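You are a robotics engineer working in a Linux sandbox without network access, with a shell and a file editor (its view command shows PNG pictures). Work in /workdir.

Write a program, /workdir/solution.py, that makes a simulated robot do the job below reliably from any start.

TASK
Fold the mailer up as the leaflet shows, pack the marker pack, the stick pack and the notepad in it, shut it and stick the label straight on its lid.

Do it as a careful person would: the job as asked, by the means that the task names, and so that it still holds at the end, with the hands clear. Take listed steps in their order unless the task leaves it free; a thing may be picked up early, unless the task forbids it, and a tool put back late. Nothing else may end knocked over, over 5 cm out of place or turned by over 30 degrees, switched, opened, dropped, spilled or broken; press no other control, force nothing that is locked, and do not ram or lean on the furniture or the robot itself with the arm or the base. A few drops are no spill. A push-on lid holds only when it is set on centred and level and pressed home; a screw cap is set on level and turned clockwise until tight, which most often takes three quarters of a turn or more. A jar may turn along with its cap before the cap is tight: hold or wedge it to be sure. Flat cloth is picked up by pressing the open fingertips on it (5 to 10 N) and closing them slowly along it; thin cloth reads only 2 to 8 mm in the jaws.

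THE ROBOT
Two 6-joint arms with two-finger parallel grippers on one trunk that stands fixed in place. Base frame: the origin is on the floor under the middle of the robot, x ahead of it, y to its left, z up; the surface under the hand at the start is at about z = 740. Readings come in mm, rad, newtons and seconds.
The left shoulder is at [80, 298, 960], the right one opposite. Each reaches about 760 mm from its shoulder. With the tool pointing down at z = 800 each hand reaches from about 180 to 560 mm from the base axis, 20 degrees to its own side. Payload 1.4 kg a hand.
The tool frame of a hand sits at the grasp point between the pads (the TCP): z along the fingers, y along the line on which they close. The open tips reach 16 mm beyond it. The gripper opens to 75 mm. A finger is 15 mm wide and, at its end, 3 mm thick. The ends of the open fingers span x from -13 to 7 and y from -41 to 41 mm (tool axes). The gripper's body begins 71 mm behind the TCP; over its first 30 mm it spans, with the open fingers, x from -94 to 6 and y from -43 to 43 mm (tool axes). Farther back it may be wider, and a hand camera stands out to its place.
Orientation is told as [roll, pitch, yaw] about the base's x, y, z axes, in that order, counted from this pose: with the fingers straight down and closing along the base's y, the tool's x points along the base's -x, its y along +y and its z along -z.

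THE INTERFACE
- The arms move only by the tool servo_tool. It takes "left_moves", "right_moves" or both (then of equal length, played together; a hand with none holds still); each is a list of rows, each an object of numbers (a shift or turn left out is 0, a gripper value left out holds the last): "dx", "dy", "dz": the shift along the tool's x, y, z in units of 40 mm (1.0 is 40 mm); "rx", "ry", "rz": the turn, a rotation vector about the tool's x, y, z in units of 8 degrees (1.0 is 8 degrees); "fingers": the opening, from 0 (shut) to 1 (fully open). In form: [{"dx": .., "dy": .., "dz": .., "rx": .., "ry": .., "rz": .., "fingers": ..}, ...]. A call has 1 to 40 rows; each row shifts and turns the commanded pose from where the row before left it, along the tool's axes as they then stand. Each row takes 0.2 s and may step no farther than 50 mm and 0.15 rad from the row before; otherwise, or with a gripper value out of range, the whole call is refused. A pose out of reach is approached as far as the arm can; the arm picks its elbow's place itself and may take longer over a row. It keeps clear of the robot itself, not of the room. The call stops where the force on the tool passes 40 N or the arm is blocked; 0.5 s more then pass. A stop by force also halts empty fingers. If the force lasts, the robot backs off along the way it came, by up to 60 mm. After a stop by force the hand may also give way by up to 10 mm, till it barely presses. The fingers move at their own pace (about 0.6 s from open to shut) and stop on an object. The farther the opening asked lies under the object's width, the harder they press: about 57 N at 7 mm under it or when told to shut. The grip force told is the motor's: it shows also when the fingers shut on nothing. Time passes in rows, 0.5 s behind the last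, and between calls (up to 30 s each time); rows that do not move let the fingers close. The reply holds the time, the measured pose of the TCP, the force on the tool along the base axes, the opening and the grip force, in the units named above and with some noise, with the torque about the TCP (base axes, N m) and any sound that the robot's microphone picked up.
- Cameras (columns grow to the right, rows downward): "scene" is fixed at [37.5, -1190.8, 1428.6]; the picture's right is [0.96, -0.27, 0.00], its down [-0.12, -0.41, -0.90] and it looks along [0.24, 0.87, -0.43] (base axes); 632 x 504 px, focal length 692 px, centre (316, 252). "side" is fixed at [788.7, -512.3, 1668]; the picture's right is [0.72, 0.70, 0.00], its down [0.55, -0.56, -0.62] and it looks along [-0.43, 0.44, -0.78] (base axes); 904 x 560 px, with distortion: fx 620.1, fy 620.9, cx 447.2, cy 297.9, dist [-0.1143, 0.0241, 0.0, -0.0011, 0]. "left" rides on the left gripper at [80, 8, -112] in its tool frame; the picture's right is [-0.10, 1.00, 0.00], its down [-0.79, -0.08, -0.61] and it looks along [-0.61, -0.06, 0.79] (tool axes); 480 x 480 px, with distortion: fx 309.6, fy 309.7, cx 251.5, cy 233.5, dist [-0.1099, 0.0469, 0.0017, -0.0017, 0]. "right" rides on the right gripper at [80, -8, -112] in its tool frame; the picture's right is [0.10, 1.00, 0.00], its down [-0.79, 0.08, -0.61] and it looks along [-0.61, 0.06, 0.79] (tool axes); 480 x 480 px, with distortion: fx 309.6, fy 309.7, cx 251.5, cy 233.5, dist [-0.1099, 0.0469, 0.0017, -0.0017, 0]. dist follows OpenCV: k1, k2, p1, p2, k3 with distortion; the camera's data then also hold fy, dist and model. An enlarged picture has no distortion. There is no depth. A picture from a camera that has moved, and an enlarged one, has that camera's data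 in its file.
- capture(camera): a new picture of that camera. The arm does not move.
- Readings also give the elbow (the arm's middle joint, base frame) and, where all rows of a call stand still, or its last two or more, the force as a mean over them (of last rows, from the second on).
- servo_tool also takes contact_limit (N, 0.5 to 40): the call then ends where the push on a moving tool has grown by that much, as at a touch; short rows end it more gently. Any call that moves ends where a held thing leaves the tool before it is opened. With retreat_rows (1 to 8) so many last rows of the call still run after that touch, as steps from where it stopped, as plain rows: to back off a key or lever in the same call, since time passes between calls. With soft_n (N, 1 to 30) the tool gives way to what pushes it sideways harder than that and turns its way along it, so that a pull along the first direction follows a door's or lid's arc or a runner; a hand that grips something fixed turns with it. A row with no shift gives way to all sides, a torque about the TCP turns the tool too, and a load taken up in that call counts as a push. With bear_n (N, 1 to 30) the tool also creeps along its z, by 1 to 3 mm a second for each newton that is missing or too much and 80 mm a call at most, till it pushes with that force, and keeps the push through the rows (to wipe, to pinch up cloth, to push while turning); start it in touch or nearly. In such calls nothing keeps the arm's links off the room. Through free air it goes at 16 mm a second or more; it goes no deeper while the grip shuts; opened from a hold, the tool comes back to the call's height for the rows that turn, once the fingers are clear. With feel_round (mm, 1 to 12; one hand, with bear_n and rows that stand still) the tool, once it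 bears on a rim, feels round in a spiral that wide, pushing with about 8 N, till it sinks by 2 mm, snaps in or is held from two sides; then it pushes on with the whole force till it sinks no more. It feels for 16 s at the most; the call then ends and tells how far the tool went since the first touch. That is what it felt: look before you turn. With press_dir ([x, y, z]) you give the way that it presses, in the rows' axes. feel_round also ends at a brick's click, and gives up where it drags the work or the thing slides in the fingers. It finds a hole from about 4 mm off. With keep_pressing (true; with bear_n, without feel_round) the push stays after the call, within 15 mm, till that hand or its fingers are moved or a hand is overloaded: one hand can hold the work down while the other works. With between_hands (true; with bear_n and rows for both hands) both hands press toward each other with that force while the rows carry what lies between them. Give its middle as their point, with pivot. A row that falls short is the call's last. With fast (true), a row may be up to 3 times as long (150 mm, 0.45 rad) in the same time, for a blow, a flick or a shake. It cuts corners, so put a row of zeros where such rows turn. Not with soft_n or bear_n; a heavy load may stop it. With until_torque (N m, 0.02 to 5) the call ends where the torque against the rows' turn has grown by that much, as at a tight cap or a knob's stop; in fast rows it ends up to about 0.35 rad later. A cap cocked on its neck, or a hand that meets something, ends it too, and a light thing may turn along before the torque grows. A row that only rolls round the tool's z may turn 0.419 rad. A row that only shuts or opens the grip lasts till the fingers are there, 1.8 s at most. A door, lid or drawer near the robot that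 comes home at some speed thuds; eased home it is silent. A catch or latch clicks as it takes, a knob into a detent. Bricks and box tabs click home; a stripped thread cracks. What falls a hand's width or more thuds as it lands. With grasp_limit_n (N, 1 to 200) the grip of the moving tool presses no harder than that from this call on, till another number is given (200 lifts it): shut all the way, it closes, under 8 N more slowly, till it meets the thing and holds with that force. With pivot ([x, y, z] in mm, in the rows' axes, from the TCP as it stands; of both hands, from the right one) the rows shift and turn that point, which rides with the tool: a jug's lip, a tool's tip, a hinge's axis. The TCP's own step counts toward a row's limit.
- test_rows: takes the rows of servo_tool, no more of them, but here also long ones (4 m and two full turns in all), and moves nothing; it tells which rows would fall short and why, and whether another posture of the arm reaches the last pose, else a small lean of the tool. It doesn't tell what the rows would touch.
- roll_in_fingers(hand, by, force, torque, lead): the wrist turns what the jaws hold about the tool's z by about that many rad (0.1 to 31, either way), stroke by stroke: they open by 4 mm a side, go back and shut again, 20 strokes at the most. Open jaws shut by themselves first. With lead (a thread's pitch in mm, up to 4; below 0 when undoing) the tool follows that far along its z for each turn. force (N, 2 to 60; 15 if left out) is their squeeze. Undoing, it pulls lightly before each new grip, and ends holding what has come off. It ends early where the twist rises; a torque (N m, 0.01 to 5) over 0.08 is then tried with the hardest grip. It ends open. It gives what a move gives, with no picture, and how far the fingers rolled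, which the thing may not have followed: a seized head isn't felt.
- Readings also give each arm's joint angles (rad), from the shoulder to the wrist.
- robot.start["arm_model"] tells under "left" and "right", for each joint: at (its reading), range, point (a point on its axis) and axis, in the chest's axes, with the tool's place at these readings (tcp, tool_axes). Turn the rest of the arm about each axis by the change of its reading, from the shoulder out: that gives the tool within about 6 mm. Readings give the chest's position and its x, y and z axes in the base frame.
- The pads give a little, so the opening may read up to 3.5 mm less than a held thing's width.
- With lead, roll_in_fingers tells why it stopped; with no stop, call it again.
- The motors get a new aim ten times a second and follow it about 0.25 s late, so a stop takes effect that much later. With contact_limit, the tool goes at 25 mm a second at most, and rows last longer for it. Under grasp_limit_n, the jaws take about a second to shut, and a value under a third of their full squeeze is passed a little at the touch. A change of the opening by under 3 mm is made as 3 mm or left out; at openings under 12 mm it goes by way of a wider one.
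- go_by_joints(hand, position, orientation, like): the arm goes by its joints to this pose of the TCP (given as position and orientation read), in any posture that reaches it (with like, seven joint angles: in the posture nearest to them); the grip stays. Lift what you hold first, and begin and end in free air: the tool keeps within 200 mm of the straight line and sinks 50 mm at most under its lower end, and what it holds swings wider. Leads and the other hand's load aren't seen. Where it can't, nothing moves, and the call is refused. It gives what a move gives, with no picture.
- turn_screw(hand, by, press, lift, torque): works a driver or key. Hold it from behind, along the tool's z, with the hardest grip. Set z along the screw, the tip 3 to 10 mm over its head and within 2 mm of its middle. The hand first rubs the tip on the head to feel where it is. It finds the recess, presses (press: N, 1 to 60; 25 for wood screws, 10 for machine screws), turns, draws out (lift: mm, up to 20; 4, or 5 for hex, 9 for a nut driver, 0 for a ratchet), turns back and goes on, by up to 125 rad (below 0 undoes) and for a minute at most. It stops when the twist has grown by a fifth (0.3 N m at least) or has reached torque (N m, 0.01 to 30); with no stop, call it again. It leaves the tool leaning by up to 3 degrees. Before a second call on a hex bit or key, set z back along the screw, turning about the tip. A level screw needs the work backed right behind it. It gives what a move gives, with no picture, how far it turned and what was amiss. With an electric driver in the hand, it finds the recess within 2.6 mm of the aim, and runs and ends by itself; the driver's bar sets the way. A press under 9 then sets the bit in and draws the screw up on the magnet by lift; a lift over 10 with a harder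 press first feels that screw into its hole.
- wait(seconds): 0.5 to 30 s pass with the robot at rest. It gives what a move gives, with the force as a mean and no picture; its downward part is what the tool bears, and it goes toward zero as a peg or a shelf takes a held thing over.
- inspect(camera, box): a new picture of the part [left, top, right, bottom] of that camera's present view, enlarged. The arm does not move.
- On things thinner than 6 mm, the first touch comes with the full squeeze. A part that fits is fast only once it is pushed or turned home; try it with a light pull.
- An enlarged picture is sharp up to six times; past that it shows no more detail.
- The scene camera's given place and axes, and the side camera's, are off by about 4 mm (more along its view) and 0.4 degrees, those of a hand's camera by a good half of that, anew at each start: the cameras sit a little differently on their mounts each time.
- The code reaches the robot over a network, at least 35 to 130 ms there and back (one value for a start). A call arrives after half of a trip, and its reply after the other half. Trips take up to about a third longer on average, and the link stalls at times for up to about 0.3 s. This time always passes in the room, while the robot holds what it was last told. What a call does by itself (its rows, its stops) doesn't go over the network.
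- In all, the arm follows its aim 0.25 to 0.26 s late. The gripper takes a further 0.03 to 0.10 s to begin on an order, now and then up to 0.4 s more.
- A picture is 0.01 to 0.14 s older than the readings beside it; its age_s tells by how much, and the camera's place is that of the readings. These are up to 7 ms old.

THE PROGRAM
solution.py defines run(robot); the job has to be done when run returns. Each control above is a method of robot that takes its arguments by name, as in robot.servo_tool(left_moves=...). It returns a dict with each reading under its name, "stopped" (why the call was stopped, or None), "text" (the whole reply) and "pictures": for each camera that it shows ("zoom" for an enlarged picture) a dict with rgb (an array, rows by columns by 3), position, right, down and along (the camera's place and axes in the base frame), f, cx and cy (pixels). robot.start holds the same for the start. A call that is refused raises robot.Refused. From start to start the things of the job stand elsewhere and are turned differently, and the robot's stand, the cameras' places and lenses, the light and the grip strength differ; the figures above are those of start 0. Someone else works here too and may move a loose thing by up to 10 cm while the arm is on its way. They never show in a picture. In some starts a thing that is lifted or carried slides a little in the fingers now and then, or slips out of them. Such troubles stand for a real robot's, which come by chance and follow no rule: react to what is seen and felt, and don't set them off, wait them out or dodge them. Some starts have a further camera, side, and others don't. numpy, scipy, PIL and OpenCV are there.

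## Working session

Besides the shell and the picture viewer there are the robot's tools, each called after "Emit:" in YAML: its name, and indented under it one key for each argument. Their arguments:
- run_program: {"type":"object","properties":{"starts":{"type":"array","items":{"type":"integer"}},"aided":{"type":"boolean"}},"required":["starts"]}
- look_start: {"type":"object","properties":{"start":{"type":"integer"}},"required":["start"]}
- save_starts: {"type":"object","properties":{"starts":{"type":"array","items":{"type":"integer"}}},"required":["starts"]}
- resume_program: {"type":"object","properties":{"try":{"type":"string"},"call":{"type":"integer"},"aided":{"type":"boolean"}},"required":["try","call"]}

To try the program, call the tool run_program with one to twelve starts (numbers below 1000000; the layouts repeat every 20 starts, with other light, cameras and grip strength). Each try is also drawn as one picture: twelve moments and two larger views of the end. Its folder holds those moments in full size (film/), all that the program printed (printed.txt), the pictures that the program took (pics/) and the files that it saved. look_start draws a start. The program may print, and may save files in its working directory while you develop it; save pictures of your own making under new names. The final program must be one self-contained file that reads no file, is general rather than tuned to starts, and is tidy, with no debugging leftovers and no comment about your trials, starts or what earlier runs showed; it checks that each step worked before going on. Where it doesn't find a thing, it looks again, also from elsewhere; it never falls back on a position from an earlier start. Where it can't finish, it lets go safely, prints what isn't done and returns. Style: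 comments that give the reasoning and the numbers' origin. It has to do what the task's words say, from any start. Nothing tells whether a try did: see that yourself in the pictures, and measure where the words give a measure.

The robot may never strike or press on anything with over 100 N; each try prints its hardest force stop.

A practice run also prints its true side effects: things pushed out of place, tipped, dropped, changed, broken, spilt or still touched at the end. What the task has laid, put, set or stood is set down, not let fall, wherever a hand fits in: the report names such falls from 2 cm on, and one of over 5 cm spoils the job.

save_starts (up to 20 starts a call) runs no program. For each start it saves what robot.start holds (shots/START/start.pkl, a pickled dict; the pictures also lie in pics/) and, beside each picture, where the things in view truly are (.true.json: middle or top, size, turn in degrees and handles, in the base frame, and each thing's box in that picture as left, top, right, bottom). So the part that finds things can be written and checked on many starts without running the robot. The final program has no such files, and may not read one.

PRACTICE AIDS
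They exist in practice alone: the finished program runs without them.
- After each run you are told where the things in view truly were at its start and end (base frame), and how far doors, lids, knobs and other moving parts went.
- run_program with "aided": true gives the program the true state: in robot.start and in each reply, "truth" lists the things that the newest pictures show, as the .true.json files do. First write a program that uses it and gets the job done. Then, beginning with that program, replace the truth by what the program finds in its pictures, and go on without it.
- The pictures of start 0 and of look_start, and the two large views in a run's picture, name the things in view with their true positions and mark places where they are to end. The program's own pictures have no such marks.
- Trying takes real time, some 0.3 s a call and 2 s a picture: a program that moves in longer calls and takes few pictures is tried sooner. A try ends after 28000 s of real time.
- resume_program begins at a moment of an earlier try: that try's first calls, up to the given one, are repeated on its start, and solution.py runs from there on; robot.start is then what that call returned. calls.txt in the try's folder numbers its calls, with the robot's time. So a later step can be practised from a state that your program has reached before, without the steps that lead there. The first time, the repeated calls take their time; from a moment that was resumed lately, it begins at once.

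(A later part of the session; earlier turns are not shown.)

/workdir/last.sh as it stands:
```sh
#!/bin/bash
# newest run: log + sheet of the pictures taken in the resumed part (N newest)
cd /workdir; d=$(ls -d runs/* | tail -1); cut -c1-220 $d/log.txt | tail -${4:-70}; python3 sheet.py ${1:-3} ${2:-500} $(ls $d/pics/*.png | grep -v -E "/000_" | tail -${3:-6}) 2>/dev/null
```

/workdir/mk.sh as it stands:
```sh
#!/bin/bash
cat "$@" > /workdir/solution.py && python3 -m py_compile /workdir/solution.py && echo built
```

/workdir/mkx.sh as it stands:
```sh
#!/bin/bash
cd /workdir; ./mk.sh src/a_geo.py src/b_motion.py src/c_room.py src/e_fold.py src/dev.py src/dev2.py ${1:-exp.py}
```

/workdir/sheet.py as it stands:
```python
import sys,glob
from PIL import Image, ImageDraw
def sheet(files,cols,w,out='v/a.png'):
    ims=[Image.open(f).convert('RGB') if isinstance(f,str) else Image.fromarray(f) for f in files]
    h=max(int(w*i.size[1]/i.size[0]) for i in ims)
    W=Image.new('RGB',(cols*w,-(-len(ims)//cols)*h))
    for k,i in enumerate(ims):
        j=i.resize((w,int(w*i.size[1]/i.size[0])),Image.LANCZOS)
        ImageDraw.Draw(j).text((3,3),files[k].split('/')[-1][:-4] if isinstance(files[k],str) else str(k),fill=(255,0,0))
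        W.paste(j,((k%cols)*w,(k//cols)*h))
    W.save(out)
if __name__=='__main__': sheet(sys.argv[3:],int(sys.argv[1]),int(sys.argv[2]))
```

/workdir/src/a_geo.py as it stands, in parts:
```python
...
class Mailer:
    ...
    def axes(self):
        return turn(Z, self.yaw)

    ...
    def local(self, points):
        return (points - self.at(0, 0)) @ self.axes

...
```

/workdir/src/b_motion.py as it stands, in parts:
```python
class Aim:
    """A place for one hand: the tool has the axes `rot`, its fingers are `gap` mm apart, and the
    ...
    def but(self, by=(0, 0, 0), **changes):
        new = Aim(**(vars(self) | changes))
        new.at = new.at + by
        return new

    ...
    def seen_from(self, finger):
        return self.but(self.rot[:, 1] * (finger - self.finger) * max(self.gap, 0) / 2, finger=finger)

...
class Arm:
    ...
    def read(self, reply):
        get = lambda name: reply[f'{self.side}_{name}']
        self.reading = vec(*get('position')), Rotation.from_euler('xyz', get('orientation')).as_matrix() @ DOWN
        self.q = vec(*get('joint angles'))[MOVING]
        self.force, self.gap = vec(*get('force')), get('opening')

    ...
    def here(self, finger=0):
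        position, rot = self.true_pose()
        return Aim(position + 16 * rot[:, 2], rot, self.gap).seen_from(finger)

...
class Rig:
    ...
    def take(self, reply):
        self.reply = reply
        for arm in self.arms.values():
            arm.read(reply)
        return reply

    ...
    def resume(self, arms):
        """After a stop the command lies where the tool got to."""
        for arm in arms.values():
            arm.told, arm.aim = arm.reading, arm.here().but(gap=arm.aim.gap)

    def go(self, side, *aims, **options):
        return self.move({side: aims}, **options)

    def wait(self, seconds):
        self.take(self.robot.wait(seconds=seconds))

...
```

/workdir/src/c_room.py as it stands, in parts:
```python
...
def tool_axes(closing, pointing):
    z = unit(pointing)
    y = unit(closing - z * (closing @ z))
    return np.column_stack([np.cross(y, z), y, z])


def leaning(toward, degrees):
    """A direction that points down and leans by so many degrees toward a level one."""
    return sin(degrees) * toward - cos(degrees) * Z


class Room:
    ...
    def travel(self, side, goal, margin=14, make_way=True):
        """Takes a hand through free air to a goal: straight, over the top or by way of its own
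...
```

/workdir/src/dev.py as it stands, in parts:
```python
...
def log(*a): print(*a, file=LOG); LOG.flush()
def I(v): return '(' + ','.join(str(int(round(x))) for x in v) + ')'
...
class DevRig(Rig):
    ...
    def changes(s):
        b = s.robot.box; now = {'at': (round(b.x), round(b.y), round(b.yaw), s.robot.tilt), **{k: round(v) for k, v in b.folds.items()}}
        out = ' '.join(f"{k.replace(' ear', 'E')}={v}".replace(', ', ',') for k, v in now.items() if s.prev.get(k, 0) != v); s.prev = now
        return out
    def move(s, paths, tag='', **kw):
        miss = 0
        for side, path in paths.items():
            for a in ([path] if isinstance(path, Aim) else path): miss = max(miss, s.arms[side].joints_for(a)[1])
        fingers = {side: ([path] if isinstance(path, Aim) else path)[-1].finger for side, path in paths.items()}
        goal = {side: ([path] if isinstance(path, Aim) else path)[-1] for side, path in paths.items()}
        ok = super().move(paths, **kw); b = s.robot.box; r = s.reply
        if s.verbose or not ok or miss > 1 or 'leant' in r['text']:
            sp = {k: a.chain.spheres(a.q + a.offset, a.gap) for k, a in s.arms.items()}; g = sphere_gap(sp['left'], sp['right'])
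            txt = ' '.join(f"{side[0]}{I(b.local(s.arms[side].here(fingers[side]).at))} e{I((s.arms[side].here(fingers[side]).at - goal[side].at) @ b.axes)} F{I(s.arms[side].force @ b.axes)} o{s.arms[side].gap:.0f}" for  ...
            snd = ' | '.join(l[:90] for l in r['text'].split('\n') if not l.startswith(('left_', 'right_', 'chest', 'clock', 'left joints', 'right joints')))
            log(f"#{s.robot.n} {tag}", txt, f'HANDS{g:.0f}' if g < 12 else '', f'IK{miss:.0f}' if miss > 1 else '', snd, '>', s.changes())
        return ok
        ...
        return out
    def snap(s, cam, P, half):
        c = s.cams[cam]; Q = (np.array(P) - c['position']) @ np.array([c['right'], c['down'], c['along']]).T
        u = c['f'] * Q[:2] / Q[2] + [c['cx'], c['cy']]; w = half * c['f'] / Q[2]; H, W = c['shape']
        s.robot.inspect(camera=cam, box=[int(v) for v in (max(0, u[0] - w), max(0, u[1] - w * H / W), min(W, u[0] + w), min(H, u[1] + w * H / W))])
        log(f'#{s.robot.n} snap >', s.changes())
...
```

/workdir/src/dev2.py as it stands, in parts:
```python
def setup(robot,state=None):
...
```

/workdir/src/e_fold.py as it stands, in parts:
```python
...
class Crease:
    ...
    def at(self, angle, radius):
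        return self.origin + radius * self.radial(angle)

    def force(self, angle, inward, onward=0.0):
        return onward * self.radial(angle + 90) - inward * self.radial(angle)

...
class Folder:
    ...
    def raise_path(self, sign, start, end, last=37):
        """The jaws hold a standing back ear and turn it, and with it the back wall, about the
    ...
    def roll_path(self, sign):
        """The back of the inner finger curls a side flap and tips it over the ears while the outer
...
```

View /workdir/v/a.png

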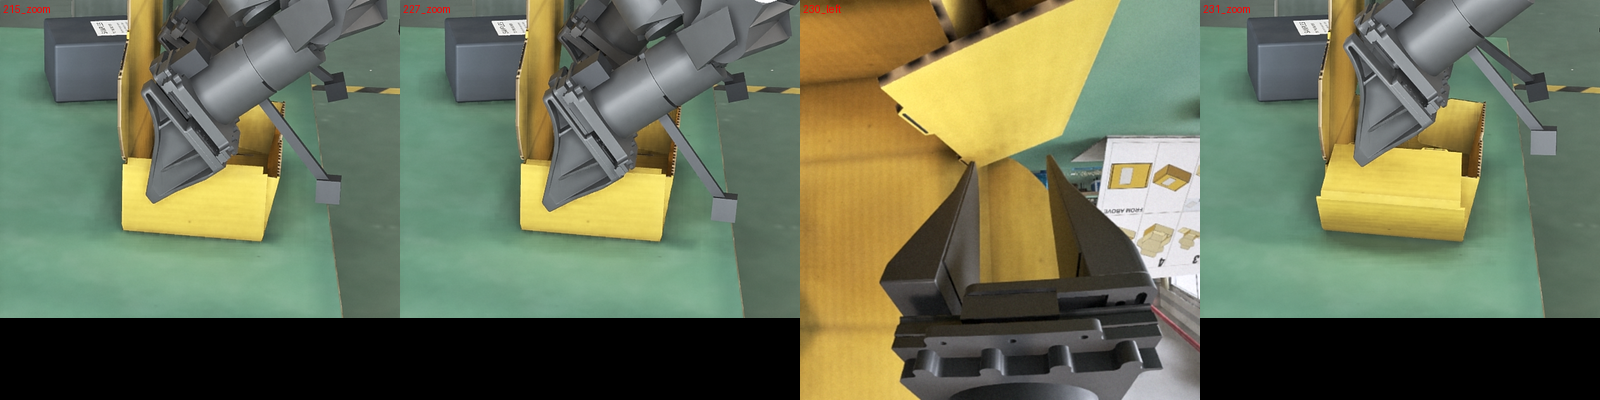

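```bash
cd /workdir && python3 - <<'E'
s=open('src/b_motion.py').read()
s+='''
    def bear(self, side, force, rows=8, way=-Z, **options):
        """Lets the robot creep along this way till it pushes with the force."""
        arm = self.arms[side]
        self.take(self.robot.servo_tool(**{f'{side}_moves': [{'dz': 0.0}] * rows}, bear_n=force,
                                        press_dir=[float(v) for v in way @ arm.told[1]], **options))
        self.resume({side: arm})
'''
open('src/b_motion.py','w').write(s)
s=open('src/dev.py').read()
s=s.replace("    def snap(s,","""    def bear(s, side, force, **kw):
        super().bear(side, force, **kw); b = s.robot.box; a = s.arms[side]
        log(f'#{s.robot.n} bear', I(b.local(a.here().at)), 'F', I(a.force @ b.axes), f'o{a.gap:.1f}', s.words(), '>', s.changes())
    def words(s): return ' | '.join(l[:110] for l in s.reply['text'].split('\\n') if not l.startswith(('left_', 'right_', 'chest', 'clock', 'left joints', 'right joints', 'stops so far')))
    def snap(s,""")
s=s.replace("""snd = ' | '.join(l[:90] for l in r['text'].split('\\n') if not l.startswith(('left_', 'right_', 'chest', 'clock', 'left joints', 'right joints')))""","snd = s.words()")
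open('src/dev.py','w').write(s)
E
cat > exp.py <<'E'
def run(robot):
    rig,room,F,look,save=setup(robot,'038_start19/state_r'); T=rig.robot.box; L,R='left','right'
    box=look(); p=F.roll_path(-1); a=p[-1].seen_from(0).but(gap=-10)
    rig.go(L,a,grasp_limit_n=12); rig.go(L,a.but(-4*Z),step=4); rig.wait(2); look(True,half=200,cam='scene')
    for f in (20,30,30): rig.bear(L,f,rows=12)
    rig.go(L,rig.arms[L].aim,grasp_limit_n=30); rig.bear(L,30,rows=12)
    look(True,half=200,cam='scene')
    end=p[-1]; rig.go(L,end.but(gap=40)); rig.go(L,end.but(70*Z,gap=40)); rig.robot.capture(camera='left'); look(True,half=200,cam='scene'); save('g')
E
./mkx.sh && python3 -c "import solution"
```

```text
built
```

Emit:
resume_program:
  try: "038_start19"
  call: 174
  aided: true

```text
start 19: the program ran to its end; ended at 361 s after 14 calls; force stops 4, the hardest at 45 N; side effects: wj mailer right back ear is still touched; picture: runs/039_start19/film.png
truly, at the start (base frame, mm): mailer middle [441.0, 41.0, 741.0], turned -94.0 degrees; marker pack middle [404.0, 420.0, 750.0], turned 45.0 degrees; mailer inside top [445.0, 41.0, 743.0], turned -94.0 degrees; stick pack middle [544.0, 448.0, 750.0], turned 0.0 degrees; notepad middle [583.0, 337.0, 749.0], turned 23.0 degrees; label middle [503.0, -336.0, 815.0], turned -74.0 degrees; mailer right front ear middle [337.0, -81.0, 741.0], turned to -0.0 degrees (shut 90.0, open 0.0); mailer front wall middle [345.0, 48.0, 741.0], turned to 0.0 degrees (shut 90.0, open 0.0); mailer right outer wall middle [432.0, -95.0, 741.0], turned to 0.0 degrees (shut 90.0, open 0.0); mailer right wall top middle [429.0, -131.0, 741.0], turned to 0.0 degrees (shut 90.0, open 0.0); mailer right inner wall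 middle [427.0, -166.0, 741.0], turned to 0.0 degrees (shut 90.0, open 0.0); mailer left front ear middle [355.0, 176.0, 741.0], turned to -0.0 degrees (shut 90.0, open 0.0); mailer right back ear middle [527.0, -94.0, 741.0], turned to 0.0 degrees (shut 90.0, open 0.0); mailer back wall middle [538.0, 34.0, 741.0], turned to -0.0 degrees (shut 90.0, open 0.0); mailer left outer wall middle [451.0, 177.0, 741.0], turned to 0.0 degrees (shut 90.0, open 0.0); mailer left wall top middle [453.0, 212.0, 741.0], turned to 0.0 degrees (shut 90.0, open 0.0)
truly, at the end (base frame, mm): mailer middle [400.0, -15.0, 742.0], turned -94.0 degrees; marker pack middle [404.0, 420.0, 750.0], turned 45.0 degrees; stick pack middle [544.0, 448.0, 750.0], turned 0.0 degrees; notepad middle [583.0, 337.0, 749.0], turned 23.0 degrees; label middle [503.0, -336.0, 815.0], turned -74.0 degrees; mailer right back ear middle [428.0, -117.0, 773.0], turned to 90.5 degrees (shut 90.0, open 0.0); mailer left inner wall middle [407.0, 99.0, 811.0], turned to 72.1 degrees (shut 90.0, open 0.0); mailer right outer wall middle [390.0, -151.0, 742.0], turned to 0.8 degrees (shut 90.0, open 0.0); mailer left lid wing middle [470.0, 97.0, 871.0], turned to 1.1 degrees (shut 90.0, open 0.0); mailer right front ear middle [352.0, -111.0, 777.0], turned to 91.5 degrees (shut 90.0, open 0.0); mailer left wall top middle [409.0, 129.0, 796.0], turned to 35.5 degrees (shut 90.0, open 0.0); mailer left back ear middle [441.0, 83.0, 773.0], turned to 89.6 degrees (shut 90.0, open 0.0); mailer left outer wall middle [408.0, 108.0, 767.0], turned to 51.6 degrees (shut 90.0, open 0.0); mailer right wall top middle [388.0, -186.0, 743.0], turned to 0.2 degrees (shut 90.0, open 0.0); mailer left front ear middle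 [366.0, 89.0, 777.0], turned to 87.3 degrees (shut 90.0, open 0.0); mailer right lid wing middle [454.0, -135.0, 871.0], turned to 1.3 degrees (shut 90.0, open 0.0)
truly, parts that move: mailer right front ear turns from 90 (shut) to 0 (open) degrees: -0 at the start, -0 to 91.5 on the way, 91.5 at the end; mailer front wall turns from 90 (shut) to 0 (open) degrees: 0 at the start, 0 to 79.5 on the way, 79.5 at the end; mailer right outer wall turns from 90 (shut) to 0 (open) degrees: 0 at the start, 0 to 0.8 on the way, 0.8 at the end; mailer right wall top turns from 90 (shut) to 0 (open) degrees: 0 at the start, 0 to 0.2 on the way, 0.2 at the end; mailer right inner wall turns from 90 (shut) to 0 (open) degrees: 0 at the start, 0 to 0 on the way, -0 at the end; mailer left front ear turns from 90 (shut) to 0 (open) degrees: -0 at the start, -0 to 90.8 on the way, 87.3 at the end; mailer right back ear turns from 90 (shut) to 0 (open) degrees: 0 at the start, 0 to 91.9 on the way, 90.5 at the end; mailer back wall turns from 90 (shut) to 0 (open) degrees: -0 at the start, -0 to 89.9 on the way, 89.9 at the end
```

```bash
cd /workdir && ./last.sh 4 400 4
```

```text
#175  l(-89,41,40) e(11,7,11) F(2,-6,9) o25    > at=(396,-18,-93,0) front=80 back=90 frontE+=92 backE+=90 wing+=1 frontE-=90 backE-=90 outer-=90 top-=30 inner-=125 wing-=1
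#176  l(-90,40,37) e(10,8,12) F(-1,-6,12) o23    > at=(397,-18,-94,0) top-=35 inner-=124
#178 snap > at=(397,-18,-93,0) top-=50 inner-=123
#179 bear (-95,40,33) F (-3,-5,10) o9.1 stopped in row 4 (left hand): the force on the tool passed its limit at 42 N (the readings are from after the  > at=(398,-18,-94,0) top-=57 inner-=122
#180 bear (-96,41,33) F (-1,-4,10) o8.8 stopped in row 3 (left hand): the force on the tool passed its limit at 45 N (the readings are from after the  > at=(399,-19,-94,0) top-=62 inner-=117
#181 bear (-95,43,34) F (-3,-5,10) o9.0 stopped in row 4 (left hand): the force on the tool passed its limit at 44 N (the readings are from after the  > at=(400,-19,-94,0) top-=70 inner-=110
#182  l(-95,42,34) e(0,0,0) F(1,-1,11) o9    > 
#183 bear (-96,43,34) F (-1,-3,13) o8.6 stopped in row 3 (left hand): the force on the tool passed its limit at 43 N (the readings are from after the  > at=(400,-20,-94,0) backE+=91 top-=72 inner-=108
#184 snap > 
#185  l(-87,40,30) e(5,4,1) F(4,2,-2) o40    > at=(396,-17,-92,0) backE+=92 top-=60 inner-=115
#186  l(-88,33,100) e(4,4,1) F(-1,0,-2) o40    > at=(400,-15,-94,0) backE+=90 outer+=1 frontE-=87 outer-=52 top-=36 inner-=72
#188 snap > 
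=== saved g at call 188: [400,-15,-94] front=80 back=90 frontE+=92 backE+=90 wing+=1 frontE-=87 backE-=90 outer-=52 top-=36 inner-=72 wing-=1
```

```bash
cd /workdir
python3 - <<'E'
s=open('src/e_fold.py').read()
s+='''
    def both_ears(self, sign):
        """The jaws lie across the gap between the two ears of a side."""
        box = self.box
        rot = tool_axes(-box.axes[:, 0], leaning(box.axes[:, 1], 38))
        return Aim(box.at(sign * 99, 8, 28), rot, -10), Aim(box.at(sign * 99, 16, 13), rot, -10)

    def bear(self, side, aim, force, tries=6):
        """Goes on down from an aim, 2 mm at most a step, till the hand bears with this force."""
        arm = self.rig.arms[side]
        for share in np.minimum(1, np.arange(1, tries + 1) / 3):
            aim = aim.but(np.clip((arm.force[2] + aim.push[2]) / 4, -2, 2) * Z, push=-share * force * Z)
            self.rig.go(side, aim, step=6)
        return aim
'''
open('src/e_fold.py','w').write(s)
E
cat > exp.py <<'E'
def run(robot):
    rig,room,F,look,save=setup(robot,'035_start19/state_f'); T=rig.robot.box; L,R='left','right'
    T.folds['back']=90; box=look(); a=F.raise_path(-1,90,90,38)[0]
    room.travel(L,a.but(-45*a.rot[:,2],gap=30)); rig.go(L,a.but(gap=30),step=20); rig.go(L,a,grasp_limit_n=30); F.holding[L]=F.bear(L,a,15,3)
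    hi,lo=F.both_ears(1)
    rig.go(R,F.holding.pop(R).but(gap=24,push=0*Z)); rig.go(R,hi.but(gap=24),step=10); rig.go(R,hi,grasp_limit_n=5); rig.wait(1); look(True,half=200,cam='scene')
    rig.go(R,lo.but(push=-10*Z),step=4); rig.go(R,rig.arms[R].aim,grasp_limit_n=30); F.holding[R]=F.bear(R,lo.but(push=-10*Z),20,3);  look(True,half=200,cam='scene')
    a=F.holding.pop(L).but(gap=30,push=0*Z); rig.go(L,a); rig.go(L,a.but(-60*a.rot[:,2]),step=20); box=look(True,half=200,cam='scene'); save('q')
    p=F.roll_path(-1)
    room.travel(L,p[0].but(30*Z)); rig.go(L,*p[:7],step=15,grasp_limit_n=200)
    rig.go(L,*p[7:10],step=10,degrees=5); rig.go(L,*p[10:],step=8); a=p[-1].seen_from(0).but(gap=-10,back=87); rig.go(L,a,grasp_limit_n=14); save('r'); look(True,half=200,cam='scene')
    a=F.bear(L,a,30,8)
    look(True,half=200,cam='scene'); save('s')
    end=p[-1]; rig.go(L,end.but(gap=40)); rig.go(L,end.but(70*Z,gap=40)); look(True,half=200,cam='scene'); save('g')
E
./mkx.sh && python3 -c "import solution"
```

```text
built
```

Emit:
resume_program:
  try: "035_start19"
  call: 170
  aided: true

```text
start 19: the program ran to its end; ended at 380 s after 38 calls; force stops 0; side effects: wj mailer right front ear is still touched; wj mailer right back ear is still touched; picture: runs/040_start19/film.png
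truly, at the start (base frame, mm): mailer middle [441.0, 41.0, 741.0], turned -94.0 degrees; marker pack middle [404.0, 420.0, 750.0], turned 45.0 degrees; mailer inside top [445.0, 41.0, 743.0], turned -94.0 degrees; stick pack middle [544.0, 448.0, 750.0], turned 0.0 degrees; notepad middle [583.0, 337.0, 749.0], turned 23.0 degrees; label middle [503.0, -336.0, 815.0], turned -74.0 degrees; mailer right front ear middle [337.0, -81.0, 741.0], turned to -0.0 degrees (shut 90.0, open 0.0); mailer front wall middle [345.0, 48.0, 741.0], turned to 0.0 degrees (shut 90.0, open 0.0); mailer right outer wall middle [432.0, -95.0, 741.0], turned to 0.0 degrees (shut 90.0, open 0.0); mailer right wall top middle [429.0, -131.0, 741.0], turned to 0.0 degrees (shut 90.0, open 0.0); mailer right inner wall middle [427.0, -166.0, 741.0], turned to 0.0 degrees (shut 90.0, open 0.0); mailer left front ear middle [355.0, 176.0, 741.0], turned to -0.0 degrees (shut 90.0, open 0.0); mailer right back ear middle [527.0, -94.0, 741.0], turned to 0.0 degrees (shut 90.0, open 0.0); mailer back wall middle [538.0, 34.0, 741.0], turned to -0.0 degrees (shut 90.0, open 0.0); mailer left outer wall middle [451.0, 177.0, 741.0], turned to 0.0 degrees (shut 90.0, open 0.0); mailer left wall top middle [453.0, 212.0, 741.0], turned to 0.0 degrees (shut 90.0, open 0.0)
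truly, at the end (base frame, mm): mailer middle [421.0, -44.0, 741.0], turned -103.0 degrees; marker pack middle [404.0, 420.0, 750.0], turned 45.0 degrees; mailer inside top [425.0, -45.0, 743.0], turned -103.0 degrees; stick pack middle [544.0, 448.0, 750.0], turned 0.0 degrees; notepad middle [583.0, 337.0, 749.0], turned 23.0 degrees; label middle [503.0, -336.0, 815.0], turned -74.0 degrees; mailer right front ear middle [359.0, -125.0, 777.0], turned to 102.7 degrees (shut 90.0, open 0.0); mailer right back ear middle [434.0, -141.0, 772.0], turned to 105.6 degrees (shut 90.0, open 0.0); mailer right outer wall middle [390.0, -176.0, 742.0], turned to 0.0 degrees (shut 90.0, open 0.0); mailer left wall top middle [444.0, 56.0, 810.0], turned to 8.0 degrees (shut 90.0, open 0.0); mailer left inner wall middle [439.0, 33.0, 836.0], turned to 37.0 degrees (shut 90.0, open 0.0); mailer left front ear middle [403.0, 61.0, 777.0], turned to 93.9 degrees (shut 90.0, open 0.0); mailer left outer wall middle [444.0, 57.0, 774.0], turned to 90.5 degrees (shut 90.0, open 0.0); mailer right wall top middle [382.0, -211.0, 742.0], turned to 0.2 degrees (shut 90.0, open 0.0); mailer left lid wing middle [510.0, 55.0, 870.0], turned to -4.7 degrees (shut 90.0, open 0.0); mailer left back ear middle [476.0, 43.0, 772.0], turned to 95.8 degrees (shut 90.0, open 0.0)
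truly, parts that move: mailer right front ear turns from 90 (shut) to 0 (open) degrees: -0 at the start, -0 to 102.7 on the way, 102.7 at the end; mailer front wall turns from 90 (shut) to 0 (open) degrees: 0 at the start, 0 to 80.8 on the way, 80.3 at the end; mailer right outer wall turns from 90 (shut) to 0 (open) degrees: 0 at the start, 0 to 0 on the way, 0 at the end; mailer right wall top turns from 90 (shut) to 0 (open) degrees: 0 at the start, 0 to 0.2 on the way, 0.2 at the end; mailer right inner wall turns from 90 (shut) to 0 (open) degrees: 0 at the start, 0 to 0 on the way, -0 at the end; mailer left front ear turns from 90 (shut) to 0 (open) degrees: -0 at the start, -0 to 94.9 on the way, 93.9 at the end; mailer right back ear turns from 90 (shut) to 0 (open) degrees: 0 at the start, 0 to 105.6 on the way, 105.6 at the end; mailer back wall turns from 90 (shut) to 0 (open) degrees: -0 at the start, -0 to 92.1 on the way, 92.1 at the end
```

```bash
cd /workdir && ./last.sh 3 450 6
```

```text
#171  l(-101,0,60) e(-2,-4,-4) F(3,2,-1) o30    > at=(394,-18,-92,0) front=80 back=90 frontE+=92 backE+=91 wing+=1 frontE-=89 backE-=90 outer-=21 top-=5 inner-=39 wing-=1
#172  l(-103,29,29) e(-4,-3,0) F(-1,-2,2) o30    > 
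#173  l(-96,31,30) e(2,-1,1) F(-1,-4,0) o2    > at=(394,-17,-92,0) backE-=89 outer-=20 wing-=0
#174  l(-96,30,28) e(2,-2,-1) F(1,-1,7) o2    > 
#175  l(-96,29,28) e(2,-3,-2) F(0,1,8) o2    > 
#176  l(-97,27,26) e(1,-5,-3) F(2,-4,14) o2    > 
#177  r(105,22,22) e(5,-11,-3) F(0,0,-3) o24    > frontE+=87 backE+=86
#178  r(103,0,26) e(3,-7,-2) F(-1,2,-2) o24    > at=(395,-17,-92,0)
#179  r(103,0,27) e(3,-7,-1) F(1,0,0) o3    > frontE+=84 backE+=84
#181 snap > frontE+=85 backE+=85
#182  r(100,1,12) e(1,-7,-1) F(0,-1,7) o4    > at=(399,-18,-90,0) frontE+=89 backE+=89 backE-=87 wing-=-2
#183  r(100,0,12) e(0,-7,-1) F(2,-1,8) o3    > backE+=88
#184  r(100,1,12) e(1,-7,0) F(1,-1,6) o3    > 
#185  r(100,-1,11) e(1,-8,-1) F(2,-3,9) o3    > frontE+=90 backE+=89
#186  r(100,-3,9) e(0,-10,-2) F(1,-2,22) o3    > backE+=90
#187 snap > 
#188  l(-101,23,24) e(-3,-7,-5) F(2,1,-2) o30    > backE-=88 outer-=17 inner-=38
#189  l(-95,-3,77) e(4,3,1) F(2,3,-1) o30    > wing-=-1
#190 snap > 
=== saved q at call 190: [399,-18,-90] front=80 back=90 frontE+=90 backE+=90 wing+=1 frontE-=89 backE-=88 outer-=17 top-=5 inner-=38 wing-=-1
#191  l(-257,29,45) e(-2,-5,1) F(0,1,2) o6    > front=81 back=92
#192  l(-99,27,84) e(-17,11,2) F(-12,-2,0) o55    > at=(410,-31,-95,0) frontE+=93 backE+=93 frontE-=91 backE-=91 outer-=90 top-=8 inner-=34 wing-=-6
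#193  l(-98,24,79) e(-5,33,41) F(-7,-12,24) o36    > at=(421,-41,-103,0) frontE+=100 backE+=102 frontE-=94 backE-=106 outer-=91 top-=12 inner-=36 wing-=-5
#194  l(-116,13,60) e(-1,27,31) F(-3,2,11) o12    > at=(421,-40,-103,0) backE-=97 top-=8 inner-=39
#195  l(-122,6,53) e(0,22,24) F(-2,2,10) o0    > backE+=103 top-=9 inner-=42
=== saved r at call 195: [421,-40,-103] front=81 back=92 frontE+=100 backE+=103 wing+=1 frontE-=94 backE-=97 outer-=91 top-=9 inner-=42 wing-=-5
#196 snap > 
#197  l(-123,4,50) e(-1,20,19) F(-3,-1,16) o0    > 
#198  l(-123,1,47) e(-2,17,15) F(-3,2,20) o0    > top-=10
#199  l(-127,-5,40) e(-6,11,8) F(-7,6,21) o0    > front=80 top-=11 inner-=43
#200  l(-129,-6,36) e(-7,9,6) F(-5,5,23) o0    > inner-=44
#201  l(-129,-7,35) e(-8,9,7) F(-6,6,25) o0    > 
#202  l(-129,-7,35) e(-8,9,7) F(-8,0,29) o0    > inner-=45
#203  l(-129,-7,35) e(-8,9,8) F(-7,0,30) o0    > 
#204  l(-129,-7,34) e(-7,9,7) F(-7,1,30) o0    > 
#205 snap > 
=== saved s at call 205: [421,-40,-103] front=80 back=92 frontE+=100 backE+=103 wing+=1 frontE-=94 backE-=97 outer-=91 top-=11 inner-=45 wing-=-5
#206  l(-131,1,46) e(-11,17,17) F(-5,0,9) o39    > at=(421,-44,-103,0) frontE+=102 backE+=105 frontE-=95 backE-=114 top-=16 inner-=37
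#207  l(-118,-9,104) e(2,6,5) F(0,0,-2) o40    > frontE+=103 backE+=106 frontE-=94 backE-=96 outer-=90 top-=8
#208 snap > 
=== saved g at call 208: [421,-44,-103] front=80 back=92 frontE+=103 backE+=106 wing+=1 frontE-=94 backE-=96 outer-=90 top-=8 inner-=37 wing-=-5
```

View /workdir/v/a.png

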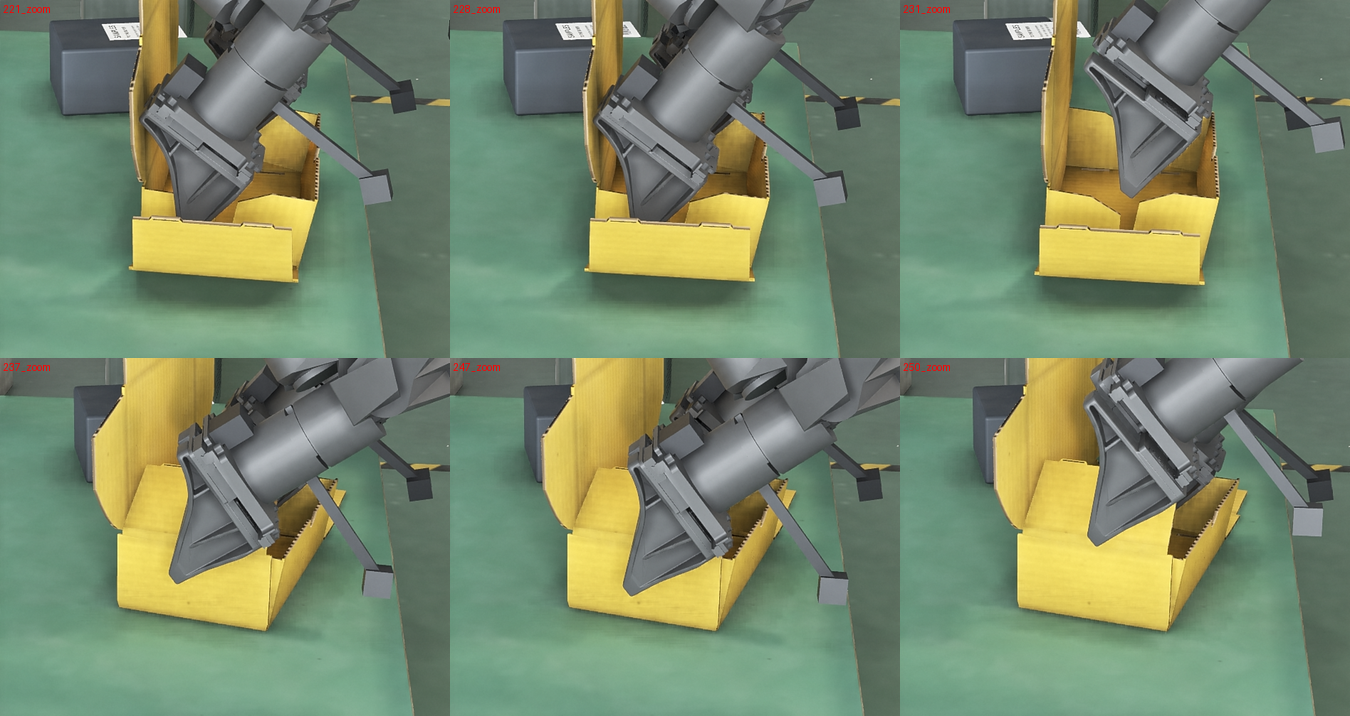

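```bash
cd /workdir
cat > exp.py <<'E'
def run(robot):
    rig,room,F,look,save=setup(robot,'038_start19/state_r'); T=rig.robot.box; L,R='left','right'
    box=look(); p=F.roll_path(-1); a=p[-1].seen_from(0).but(gap=-10,back=87)
    rig.go(L,a,grasp_limit_n=25); rig.wait(1); rig.go(L,a,grasp_limit_n=12); a=F.bear(L,a,28,6); F.holding[L]=a; save('s')
    h=F.holding.pop(R).but(gap=24,push=0*Z); rig.go(R,h); look(True,half=200,cam='scene')
    rot=tool_axes(-box.axes[:,0],leaning(box.axes[:,1],22)); e=Aim(box.at(99,-14,26),rot,24)
    rig.go(R,h.but(20*Z),e.but(10*Z),e,step=15); rig.go(R,e.but(gap=-10),grasp_limit_n=30)
    rot2=tool_axes(-box.axes[:,0],leaning(box.axes[:,1],10)); e2=Aim(box.at(99,-8,17),rot2,-10)
    rig.go(R,e2.but(push=-8*Z),step=4,degrees=3); F.bear(R,e2.but(push=-8*Z),20,3); look(True,half=200,cam='scene')
    a=F.bear(L,a,32,5); look(True,half=200,cam='scene'); robot.capture(camera='right'); rig.robot.n+=1; save('t')
    end=p[-1]; rig.go(L,end.but(gap=40)); rig.go(L,end.but(70*Z,gap=40)); look(True,half=200,cam='scene'); save('g')
E
sed -i 's/for share in np.minimum(1, np.arange(1, tries + 1) \/ 3):/for share in np.minimum(1, -aim.push[2] \/ force + np.arange(1, tries + 1) \/ 3):/' src/e_fold.py
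./mkx.sh && python3 -c "import solution"
```

```text
built
```

Emit:
resume_program:
  try: "038_start19"
  call: 174
  aided: true

```text
start 19: the program ran to its end; ended at 374 s after 28 calls; force stops 0; side effects: wj mailer right front ear is still touched; wj mailer left inner is still touched; picture: runs/041_start19/film.png
truly, at the start (base frame, mm): mailer middle [441.0, 41.0, 741.0], turned -94.0 degrees; marker pack middle [404.0, 420.0, 750.0], turned 45.0 degrees; mailer inside top [445.0, 41.0, 743.0], turned -94.0 degrees; stick pack middle [544.0, 448.0, 750.0], turned 0.0 degrees; notepad middle [583.0, 337.0, 749.0], turned 23.0 degrees; label middle [503.0, -336.0, 815.0], turned -74.0 degrees; mailer right front ear middle [337.0, -81.0, 741.0], turned to -0.0 degrees (shut 90.0, open 0.0); mailer front wall middle [345.0, 48.0, 741.0], turned to 0.0 degrees (shut 90.0, open 0.0); mailer right outer wall middle [432.0, -95.0, 741.0], turned to 0.0 degrees (shut 90.0, open 0.0); mailer right wall top middle [429.0, -131.0, 741.0], turned to 0.0 degrees (shut 90.0, open 0.0); mailer right inner wall middle [427.0, -166.0, 741.0], turned to 0.0 degrees (shut 90.0, open 0.0); mailer left front ear middle [355.0, 176.0, 741.0], turned to -0.0 degrees (shut 90.0, open 0.0); mailer right back ear middle [527.0, -94.0, 741.0], turned to 0.0 degrees (shut 90.0, open 0.0); mailer back wall middle [538.0, 34.0, 741.0], turned to -0.0 degrees (shut 90.0, open 0.0); mailer left outer wall middle [451.0, 177.0, 741.0], turned to 0.0 degrees (shut 90.0, open 0.0); mailer left wall top middle [453.0, 212.0, 741.0], turned to 0.0 degrees (shut 90.0, open 0.0)
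truly, at the end (base frame, mm): mailer middle [404.0, -18.0, 741.0], turned -91.0 degrees; marker pack middle [404.0, 420.0, 750.0], turned 45.0 degrees; mailer inside top [408.0, -18.0, 743.0], turned -91.0 degrees; stick pack middle [544.0, 448.0, 750.0], turned 0.0 degrees; notepad middle [583.0, 337.0, 749.0], turned 23.0 degrees; label middle [503.0, -336.0, 815.0], turned -74.0 degrees; mailer right front ear middle [369.0, -118.0, 772.0], turned to 88.0 degrees (shut 90.0, open 0.0); mailer left inner wall middle [405.0, 96.0, 815.0], turned to 65.4 degrees (shut 90.0, open 0.0); mailer right outer wall middle [402.0, -153.0, 742.0], turned to 0.0 degrees (shut 90.0, open 0.0); mailer left wall top middle [405.0, 125.0, 797.0], turned to 34.8 degrees (shut 90.0, open 0.0); mailer left back ear middle [470.0, 84.0, 784.0], turned to 85.7 degrees (shut 90.0, open 0.0); mailer left outer wall middle [405.0, 105.0, 768.0], turned to 53.5 degrees (shut 90.0, open 0.0); mailer right wall top middle [402.0, -189.0, 742.0], turned to 0.2 degrees (shut 90.0, open 0.0); mailer left front ear middle [371.0, 83.0, 772.0], turned to 89.6 degrees (shut 90.0, open 0.0); mailer right back ear middle [468.0, -117.0, 784.0], turned to 92.3 degrees (shut 90.0, open 0.0); mailer front wall middle [341.0, -17.0, 774.0], turned to 92.1 degrees (shut 90.0, open 0.0)
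truly, parts that move: mailer right front ear turns from 90 (shut) to 0 (open) degrees: -0 at the start, -0 to 91.5 on the way, 88 at the end; mailer front wall turns from 90 (shut) to 0 (open) degrees: 0 at the start, 0 to 92.1 on the way, 92.1 at the end; mailer right outer wall turns from 90 (shut) to 0 (open) degrees: 0 at the start, 0 to 0 on the way, 0 at the end; mailer right wall top turns from 90 (shut) to 0 (open) degrees: 0 at the start, 0 to 0.2 on the way, 0.2 at the end; mailer right inner wall turns from 90 (shut) to 0 (open) degrees: 0 at the start, 0 to 0 on the way, -0 at the end; mailer left front ear turns from 90 (shut) to 0 (open) degrees: -0 at the start, -0 to 90.8 on the way, 89.6 at the end; mailer right back ear turns from 90 (shut) to 0 (open) degrees: 0 at the start, 0 to 92.4 on the way, 92.3 at the end; mailer back wall turns from 90 (shut) to 0 (open) degrees: -0 at the start, -0 to 89.9 on the way, 89.9 at the end
```

```bash
cd /workdir && ./last.sh 3 450 5
```

```text
#175  l(-90,40,40) e(10,8,11) F(1,-7,10) o23    > at=(397,-18,-94,0) front=80 back=90 frontE+=92 backE+=90 wing+=1 frontE-=90 backE-=90 outer-=90 top-=32 inner-=125 wing-=1
#177  l(-94,40,40) e(6,8,11) F(0,-1,6) o13    > at=(397,-17,-94,0) top-=49 inner-=123
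#178  l(-95,38,37) e(5,7,7) F(0,-3,8) o10    > top-=54
#179  l(-96,37,34) e(4,5,4) F(1,-2,14) o10    > top-=57 inner-=121
#180  l(-97,33,27) e(3,1,-2) F(3,5,12) o10    > top-=59 inner-=120
#181  l(-97,31,25) e(3,0,-2) F(0,2,18) o9    > top-=60
#182  l(-97,31,24) e(2,0,-1) F(0,-1,22) o9    > top-=63 inner-=117
#183  l(-98,31,22) e(2,-1,-2) F(1,-2,23) o9    > top-=64 inner-=116
=== saved s at call 183: [397,-17,-94] front=80 back=90 frontE+=92 backE+=90 wing+=1 frontE-=90 backE-=90 outer-=90 top-=64 inner-=116 wing-=1
#184  r(108,0,14) e(8,-27,-11) F(2,-3,-5) o24    > at=(400,-17,-92,1) frontE+=85 backE+=92 top-=66 inner-=114
#185 snap > 
#186  r(100,-30,31) e(2,-2,5) F(-1,0,1) o24    > at=(405,-18,-90,3) front=83 top-=67 inner-=113
#187  r(100,-28,29) e(1,-3,3) F(1,-3,0) o2    > at=(404,-18,-91,3) frontE+=88
#188  r(101,-27,18) e(2,-8,1) F(0,-5,5) o2    > at=(404,-18,-91,1) front=91 top-=68 inner-=112
#189  r(101,-28,16) e(2,-8,-1) F(0,-1,8) o3    > at=(404,-18,-91,0)
#190  r(101,-29,15) e(2,-9,0) F(1,-2,16) o3    > 
#191  r(101,-29,14) e(2,-9,1) F(0,1,20) o3    > 
#192 snap > 
#193  l(-99,29,19) e(0,-1,-3) F(10,10,25) o9    > top-=69 inner-=111
#194  l(-99,29,19) e(-1,-1,-2) F(7,6,29) o9    > 
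#195  l(-99,29,18) e(-1,-1,-2) F(6,3,31) o9    > 
#196  l(-99,29,18) e(-1,-1,-2) F(4,3,31) o9    > 
#197  l(-99,29,18) e(-1,-1,-1) F(4,3,33) o9    > top-=70 inner-=110
#198 snap > 
=== saved t at call 199: [404,-18,-91] front=91 back=90 frontE+=88 backE+=92 wing+=1 frontE-=90 backE-=90 outer-=90 top-=70 inner-=110 wing-=1
#200  l(-86,31,29) e(7,2,0) F(4,3,-4) o40    > top-=66 inner-=107
#201  l(-88,35,102) e(5,5,3) F(-1,1,-3) o40    > front=92 backE-=86 outer-=55 top-=34 inner-=65
#202 snap > outer-=53 top-=35
=== saved g at call 202: [404,-18,-91] front=92 back=90 frontE+=88 backE+=92 wing+=1 frontE-=90 backE-=86 outer-=53 top-=35 inner-=65 wing-=1
```

View /workdir/v/a.png

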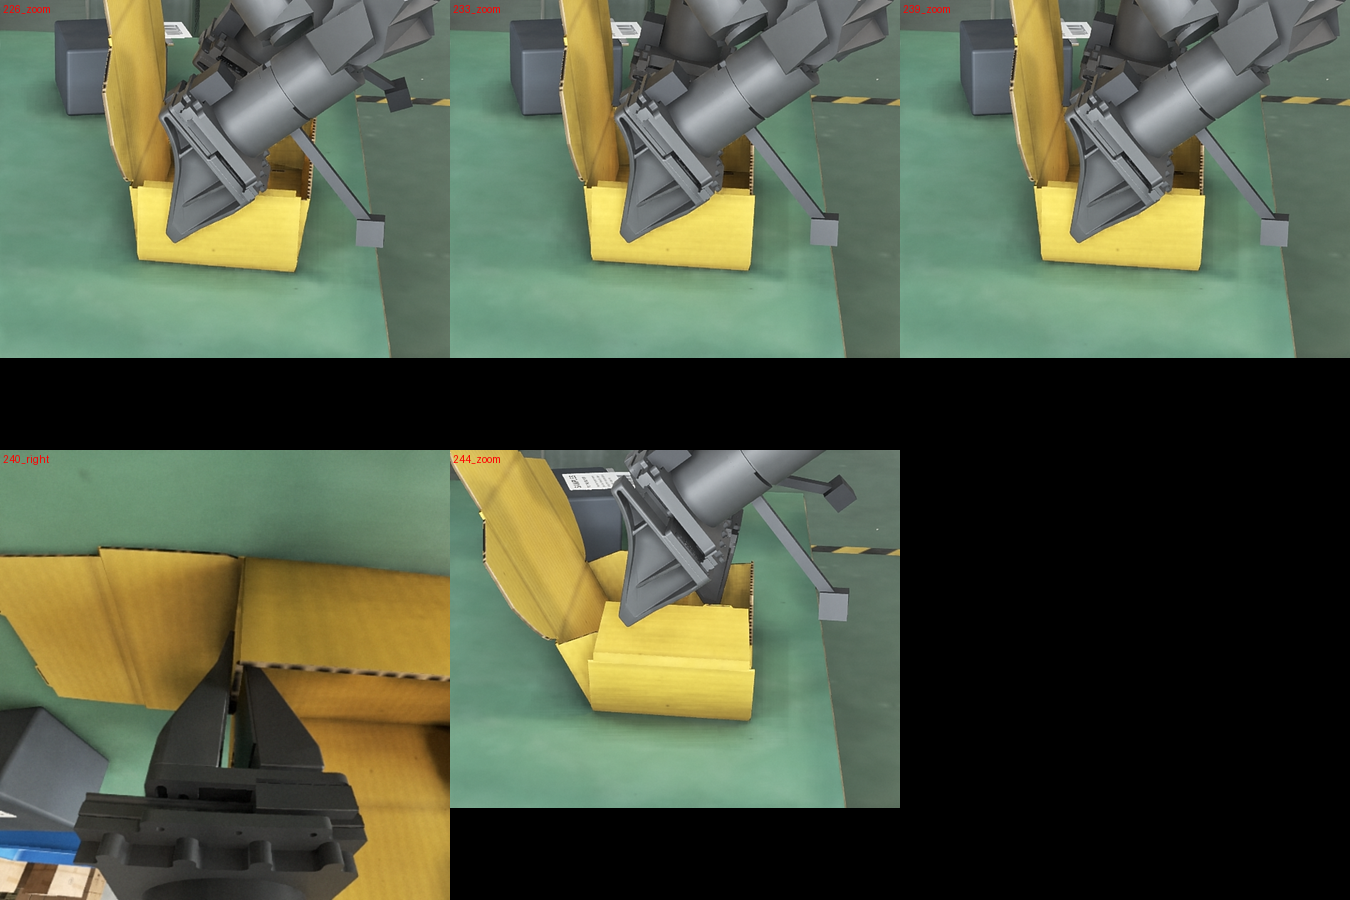

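```bash
cd /workdir && cat > exp.py <<'E'
def run(robot):
    rig,room,F,look,save=setup(robot,'041_start19/state_t'); T=rig.robot.box; L,R='left','right'
    box=look(); p=F.roll_path(-1); a=rig.arms[L].aim
    h=rig.arms[R].aim.but(gap=24,push=0*Z); rig.go(R,h); 
    q=F.raise_path(1,78,93,40)
    rig.go(R,h.but(20*Z),q[0].but(10*Z,gap=24),q[0].but(gap=24),step=15); rig.go(R,q[0],grasp_limit_n=30)
    rig.go(R,*q[1:],step=6,degrees=3); F.bear(R,q[-1],20,3); look(True,half=200,cam='scene')
    a=F.bear(L,a,32,3); look(True,half=200,cam='scene'); save('t')
    end=p[-1]; rig.go(L,end.but(gap=40)); rig.go(L,end.but(70*Z,gap=40)); look(True,half=200,cam='scene'); save('g')
E
./mkx.sh && python3 -c "import solution"
```

```text
built
```

Emit:
resume_program:
  try: "041_start19"
  call: 199
  aided: true

```text
start 19: the program ran to its end; ended at 385 s after 15 calls; force stops 0; side effects: wj mailer right back ear is still touched; picture: runs/042_start19/film.png
truly, at the start (base frame, mm): mailer middle [441.0, 41.0, 741.0], turned -94.0 degrees; marker pack middle [404.0, 420.0, 750.0], turned 45.0 degrees; mailer inside top [445.0, 41.0, 743.0], turned -94.0 degrees; stick pack middle [544.0, 448.0, 750.0], turned 0.0 degrees; notepad middle [583.0, 337.0, 749.0], turned 23.0 degrees; label middle [503.0, -336.0, 815.0], turned -74.0 degrees; mailer right front ear middle [337.0, -81.0, 741.0], turned to -0.0 degrees (shut 90.0, open 0.0); mailer front wall middle [345.0, 48.0, 741.0], turned to 0.0 degrees (shut 90.0, open 0.0); mailer right outer wall middle [432.0, -95.0, 741.0], turned to 0.0 degrees (shut 90.0, open 0.0); mailer right wall top middle [429.0, -131.0, 741.0], turned to 0.0 degrees (shut 90.0, open 0.0); mailer right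 inner wall middle [427.0, -166.0, 741.0], turned to 0.0 degrees (shut 90.0, open 0.0); mailer left front ear middle [355.0, 176.0, 741.0], turned to -0.0 degrees (shut 90.0, open 0.0); mailer right back ear middle [527.0, -94.0, 741.0], turned to 0.0 degrees (shut 90.0, open 0.0); mailer back wall middle [538.0, 34.0, 741.0], turned to -0.0 degrees (shut 90.0, open 0.0); mailer left outer wall middle [451.0, 177.0, 741.0], turned to 0.0 degrees (shut 90.0, open 0.0); mailer left wall top middle [453.0, 212.0, 741.0], turned to 0.0 degrees (shut 90.0, open 0.0)
truly, at the end (base frame, mm): mailer middle [404.0, -18.0, 741.0], turned -91.0 degrees; marker pack middle [404.0, 420.0, 750.0], turned 45.0 degrees; mailer inside top [408.0, -18.0, 743.0], turned -91.0 degrees; stick pack middle [544.0, 448.0, 750.0], turned 0.0 degrees; notepad middle [583.0, 337.0, 749.0], turned 23.0 degrees; label middle [503.0, -336.0, 815.0], turned -74.0 degrees; mailer right back ear middle [437.0, -118.0, 772.0], turned to 90.2 degrees (shut 90.0, open 0.0); mailer left lid wing middle [468.0, 98.0, 870.0], turned to 1.1 degrees (shut 90.0, open 0.0); mailer left wall top middle [406.0, 83.0, 807.0], turned to 82.0 degrees (shut 90.0, open 0.0); mailer right front ear middle [368.0, -118.0, 772.0], turned to 88.1 degrees (shut 90.0, open 0.0); mailer right outer wall middle [402.0, -154.0, 742.0], turned to 0.0 degrees (shut 90.0, open 0.0); mailer left back ear middle [440.0, 82.0, 772.0], turned to 89.6 degrees (shut 90.0, open 0.0); mailer left outer wall middle [406.0, 86.0, 774.0], turned to 89.6 degrees (shut 90.0, open 0.0); mailer left inner wall middle [405.0, 79.0, 775.0], turned to 97.3 degrees (shut 90.0, open 0.0); mailer right wall top middle [402.0, -189.0, 742.0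], turned to 0.2 degrees (shut 90.0, open 0.0); mailer left front ear middle [371.0, 83.0, 772.0], turned to 89.6 degrees (shut 90.0, open 0.0)
truly, parts that move: mailer right front ear turns from 90 (shut) to 0 (open) degrees: -0 at the start, -0 to 91.5 on the way, 88.1 at the end; mailer front wall turns from 90 (shut) to 0 (open) degrees: 0 at the start, 0 to 91.3 on the way, 91.3 at the end; mailer right outer wall turns from 90 (shut) to 0 (open) degrees: 0 at the start, 0 to 0 on the way, 0 at the end; mailer right wall top turns from 90 (shut) to 0 (open) degrees: 0 at the start, 0 to 0.2 on the way, 0.2 at the end; mailer right inner wall turns from 90 (shut) to 0 (open) degrees: 0 at the start, 0 to 0 on the way, -0 at the end; mailer left front ear turns from 90 (shut) to 0 (open) degrees: -0 at the start, -0 to 90.8 on the way, 89.6 at the end; mailer right back ear turns from 90 (shut) to 0 (open) degrees: 0 at the start, 0 to 92.4 on the way, 90.2 at the end; mailer back wall turns from 90 (shut) to 0 (open) degrees: -0 at the start, -0 to 89.9 on the way, 89.9 at the end
```

```bash
cd /workdir && ./last.sh 3 450 3
```

```text
#200  r(102,-28,14) e(3,-8,0) F(-1,0,-2) o24    > at=(404,-18,-91,0) front=91 back=90 frontE+=88 backE+=92 wing+=1 frontE-=90 backE-=90 outer-=90 top-=70 inner-=110 wing-=1
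#201  r(101,30,38) e(2,-8,3) F(0,-2,2) o24    > 
#202  r(99,31,37) e(0,-7,2) F(3,-5,1) o2    > at=(404,-18,-91,1) backE+=90 top-=71 inner-=109
#203  r(100,28,28) e(1,-15,1) F(2,-10,21) o3    > at=(404,-18,-91,0)
#204  r(100,27,27) e(1,-15,-2) F(1,-10,22) o3    > 
#205  r(101,26,26) e(2,-17,-5) F(2,-10,21) o2    > top-=72 inner-=108
#206  r(101,25,26) e(2,-17,-6) F(1,-5,21) o2    > 
#207 snap > 
#208  l(-99,29,18) e(-1,0,-1) F(4,1,30) o9    > 
#209  l(-99,29,18) e(-1,0,-1) F(3,0,32) o9    > top-=73 inner-=107
#210  l(-99,29,18) e(-1,0,-1) F(3,0,33) o9    > 
#211 snap > 
=== saved t at call 211: [404,-18,-91] front=91 back=90 frontE+=88 backE+=90 frontE-=90 backE-=90 outer-=90 top-=73 inner-=107 wing-=1
#212  l(-91,34,26) e(3,0,-3) F(1,-1,-3) o40   heard: click, click > top-=82 inner-=97
#213  l(-87,40,103) e(7,6,4) F(0,0,-2) o40    > 
#214 snap > 
=== saved g at call 214: [404,-18,-91] front=91 back=90 frontE+=88 backE+=90 frontE-=90 backE-=90 outer-=90 top-=82 inner-=97 wing-=1
```

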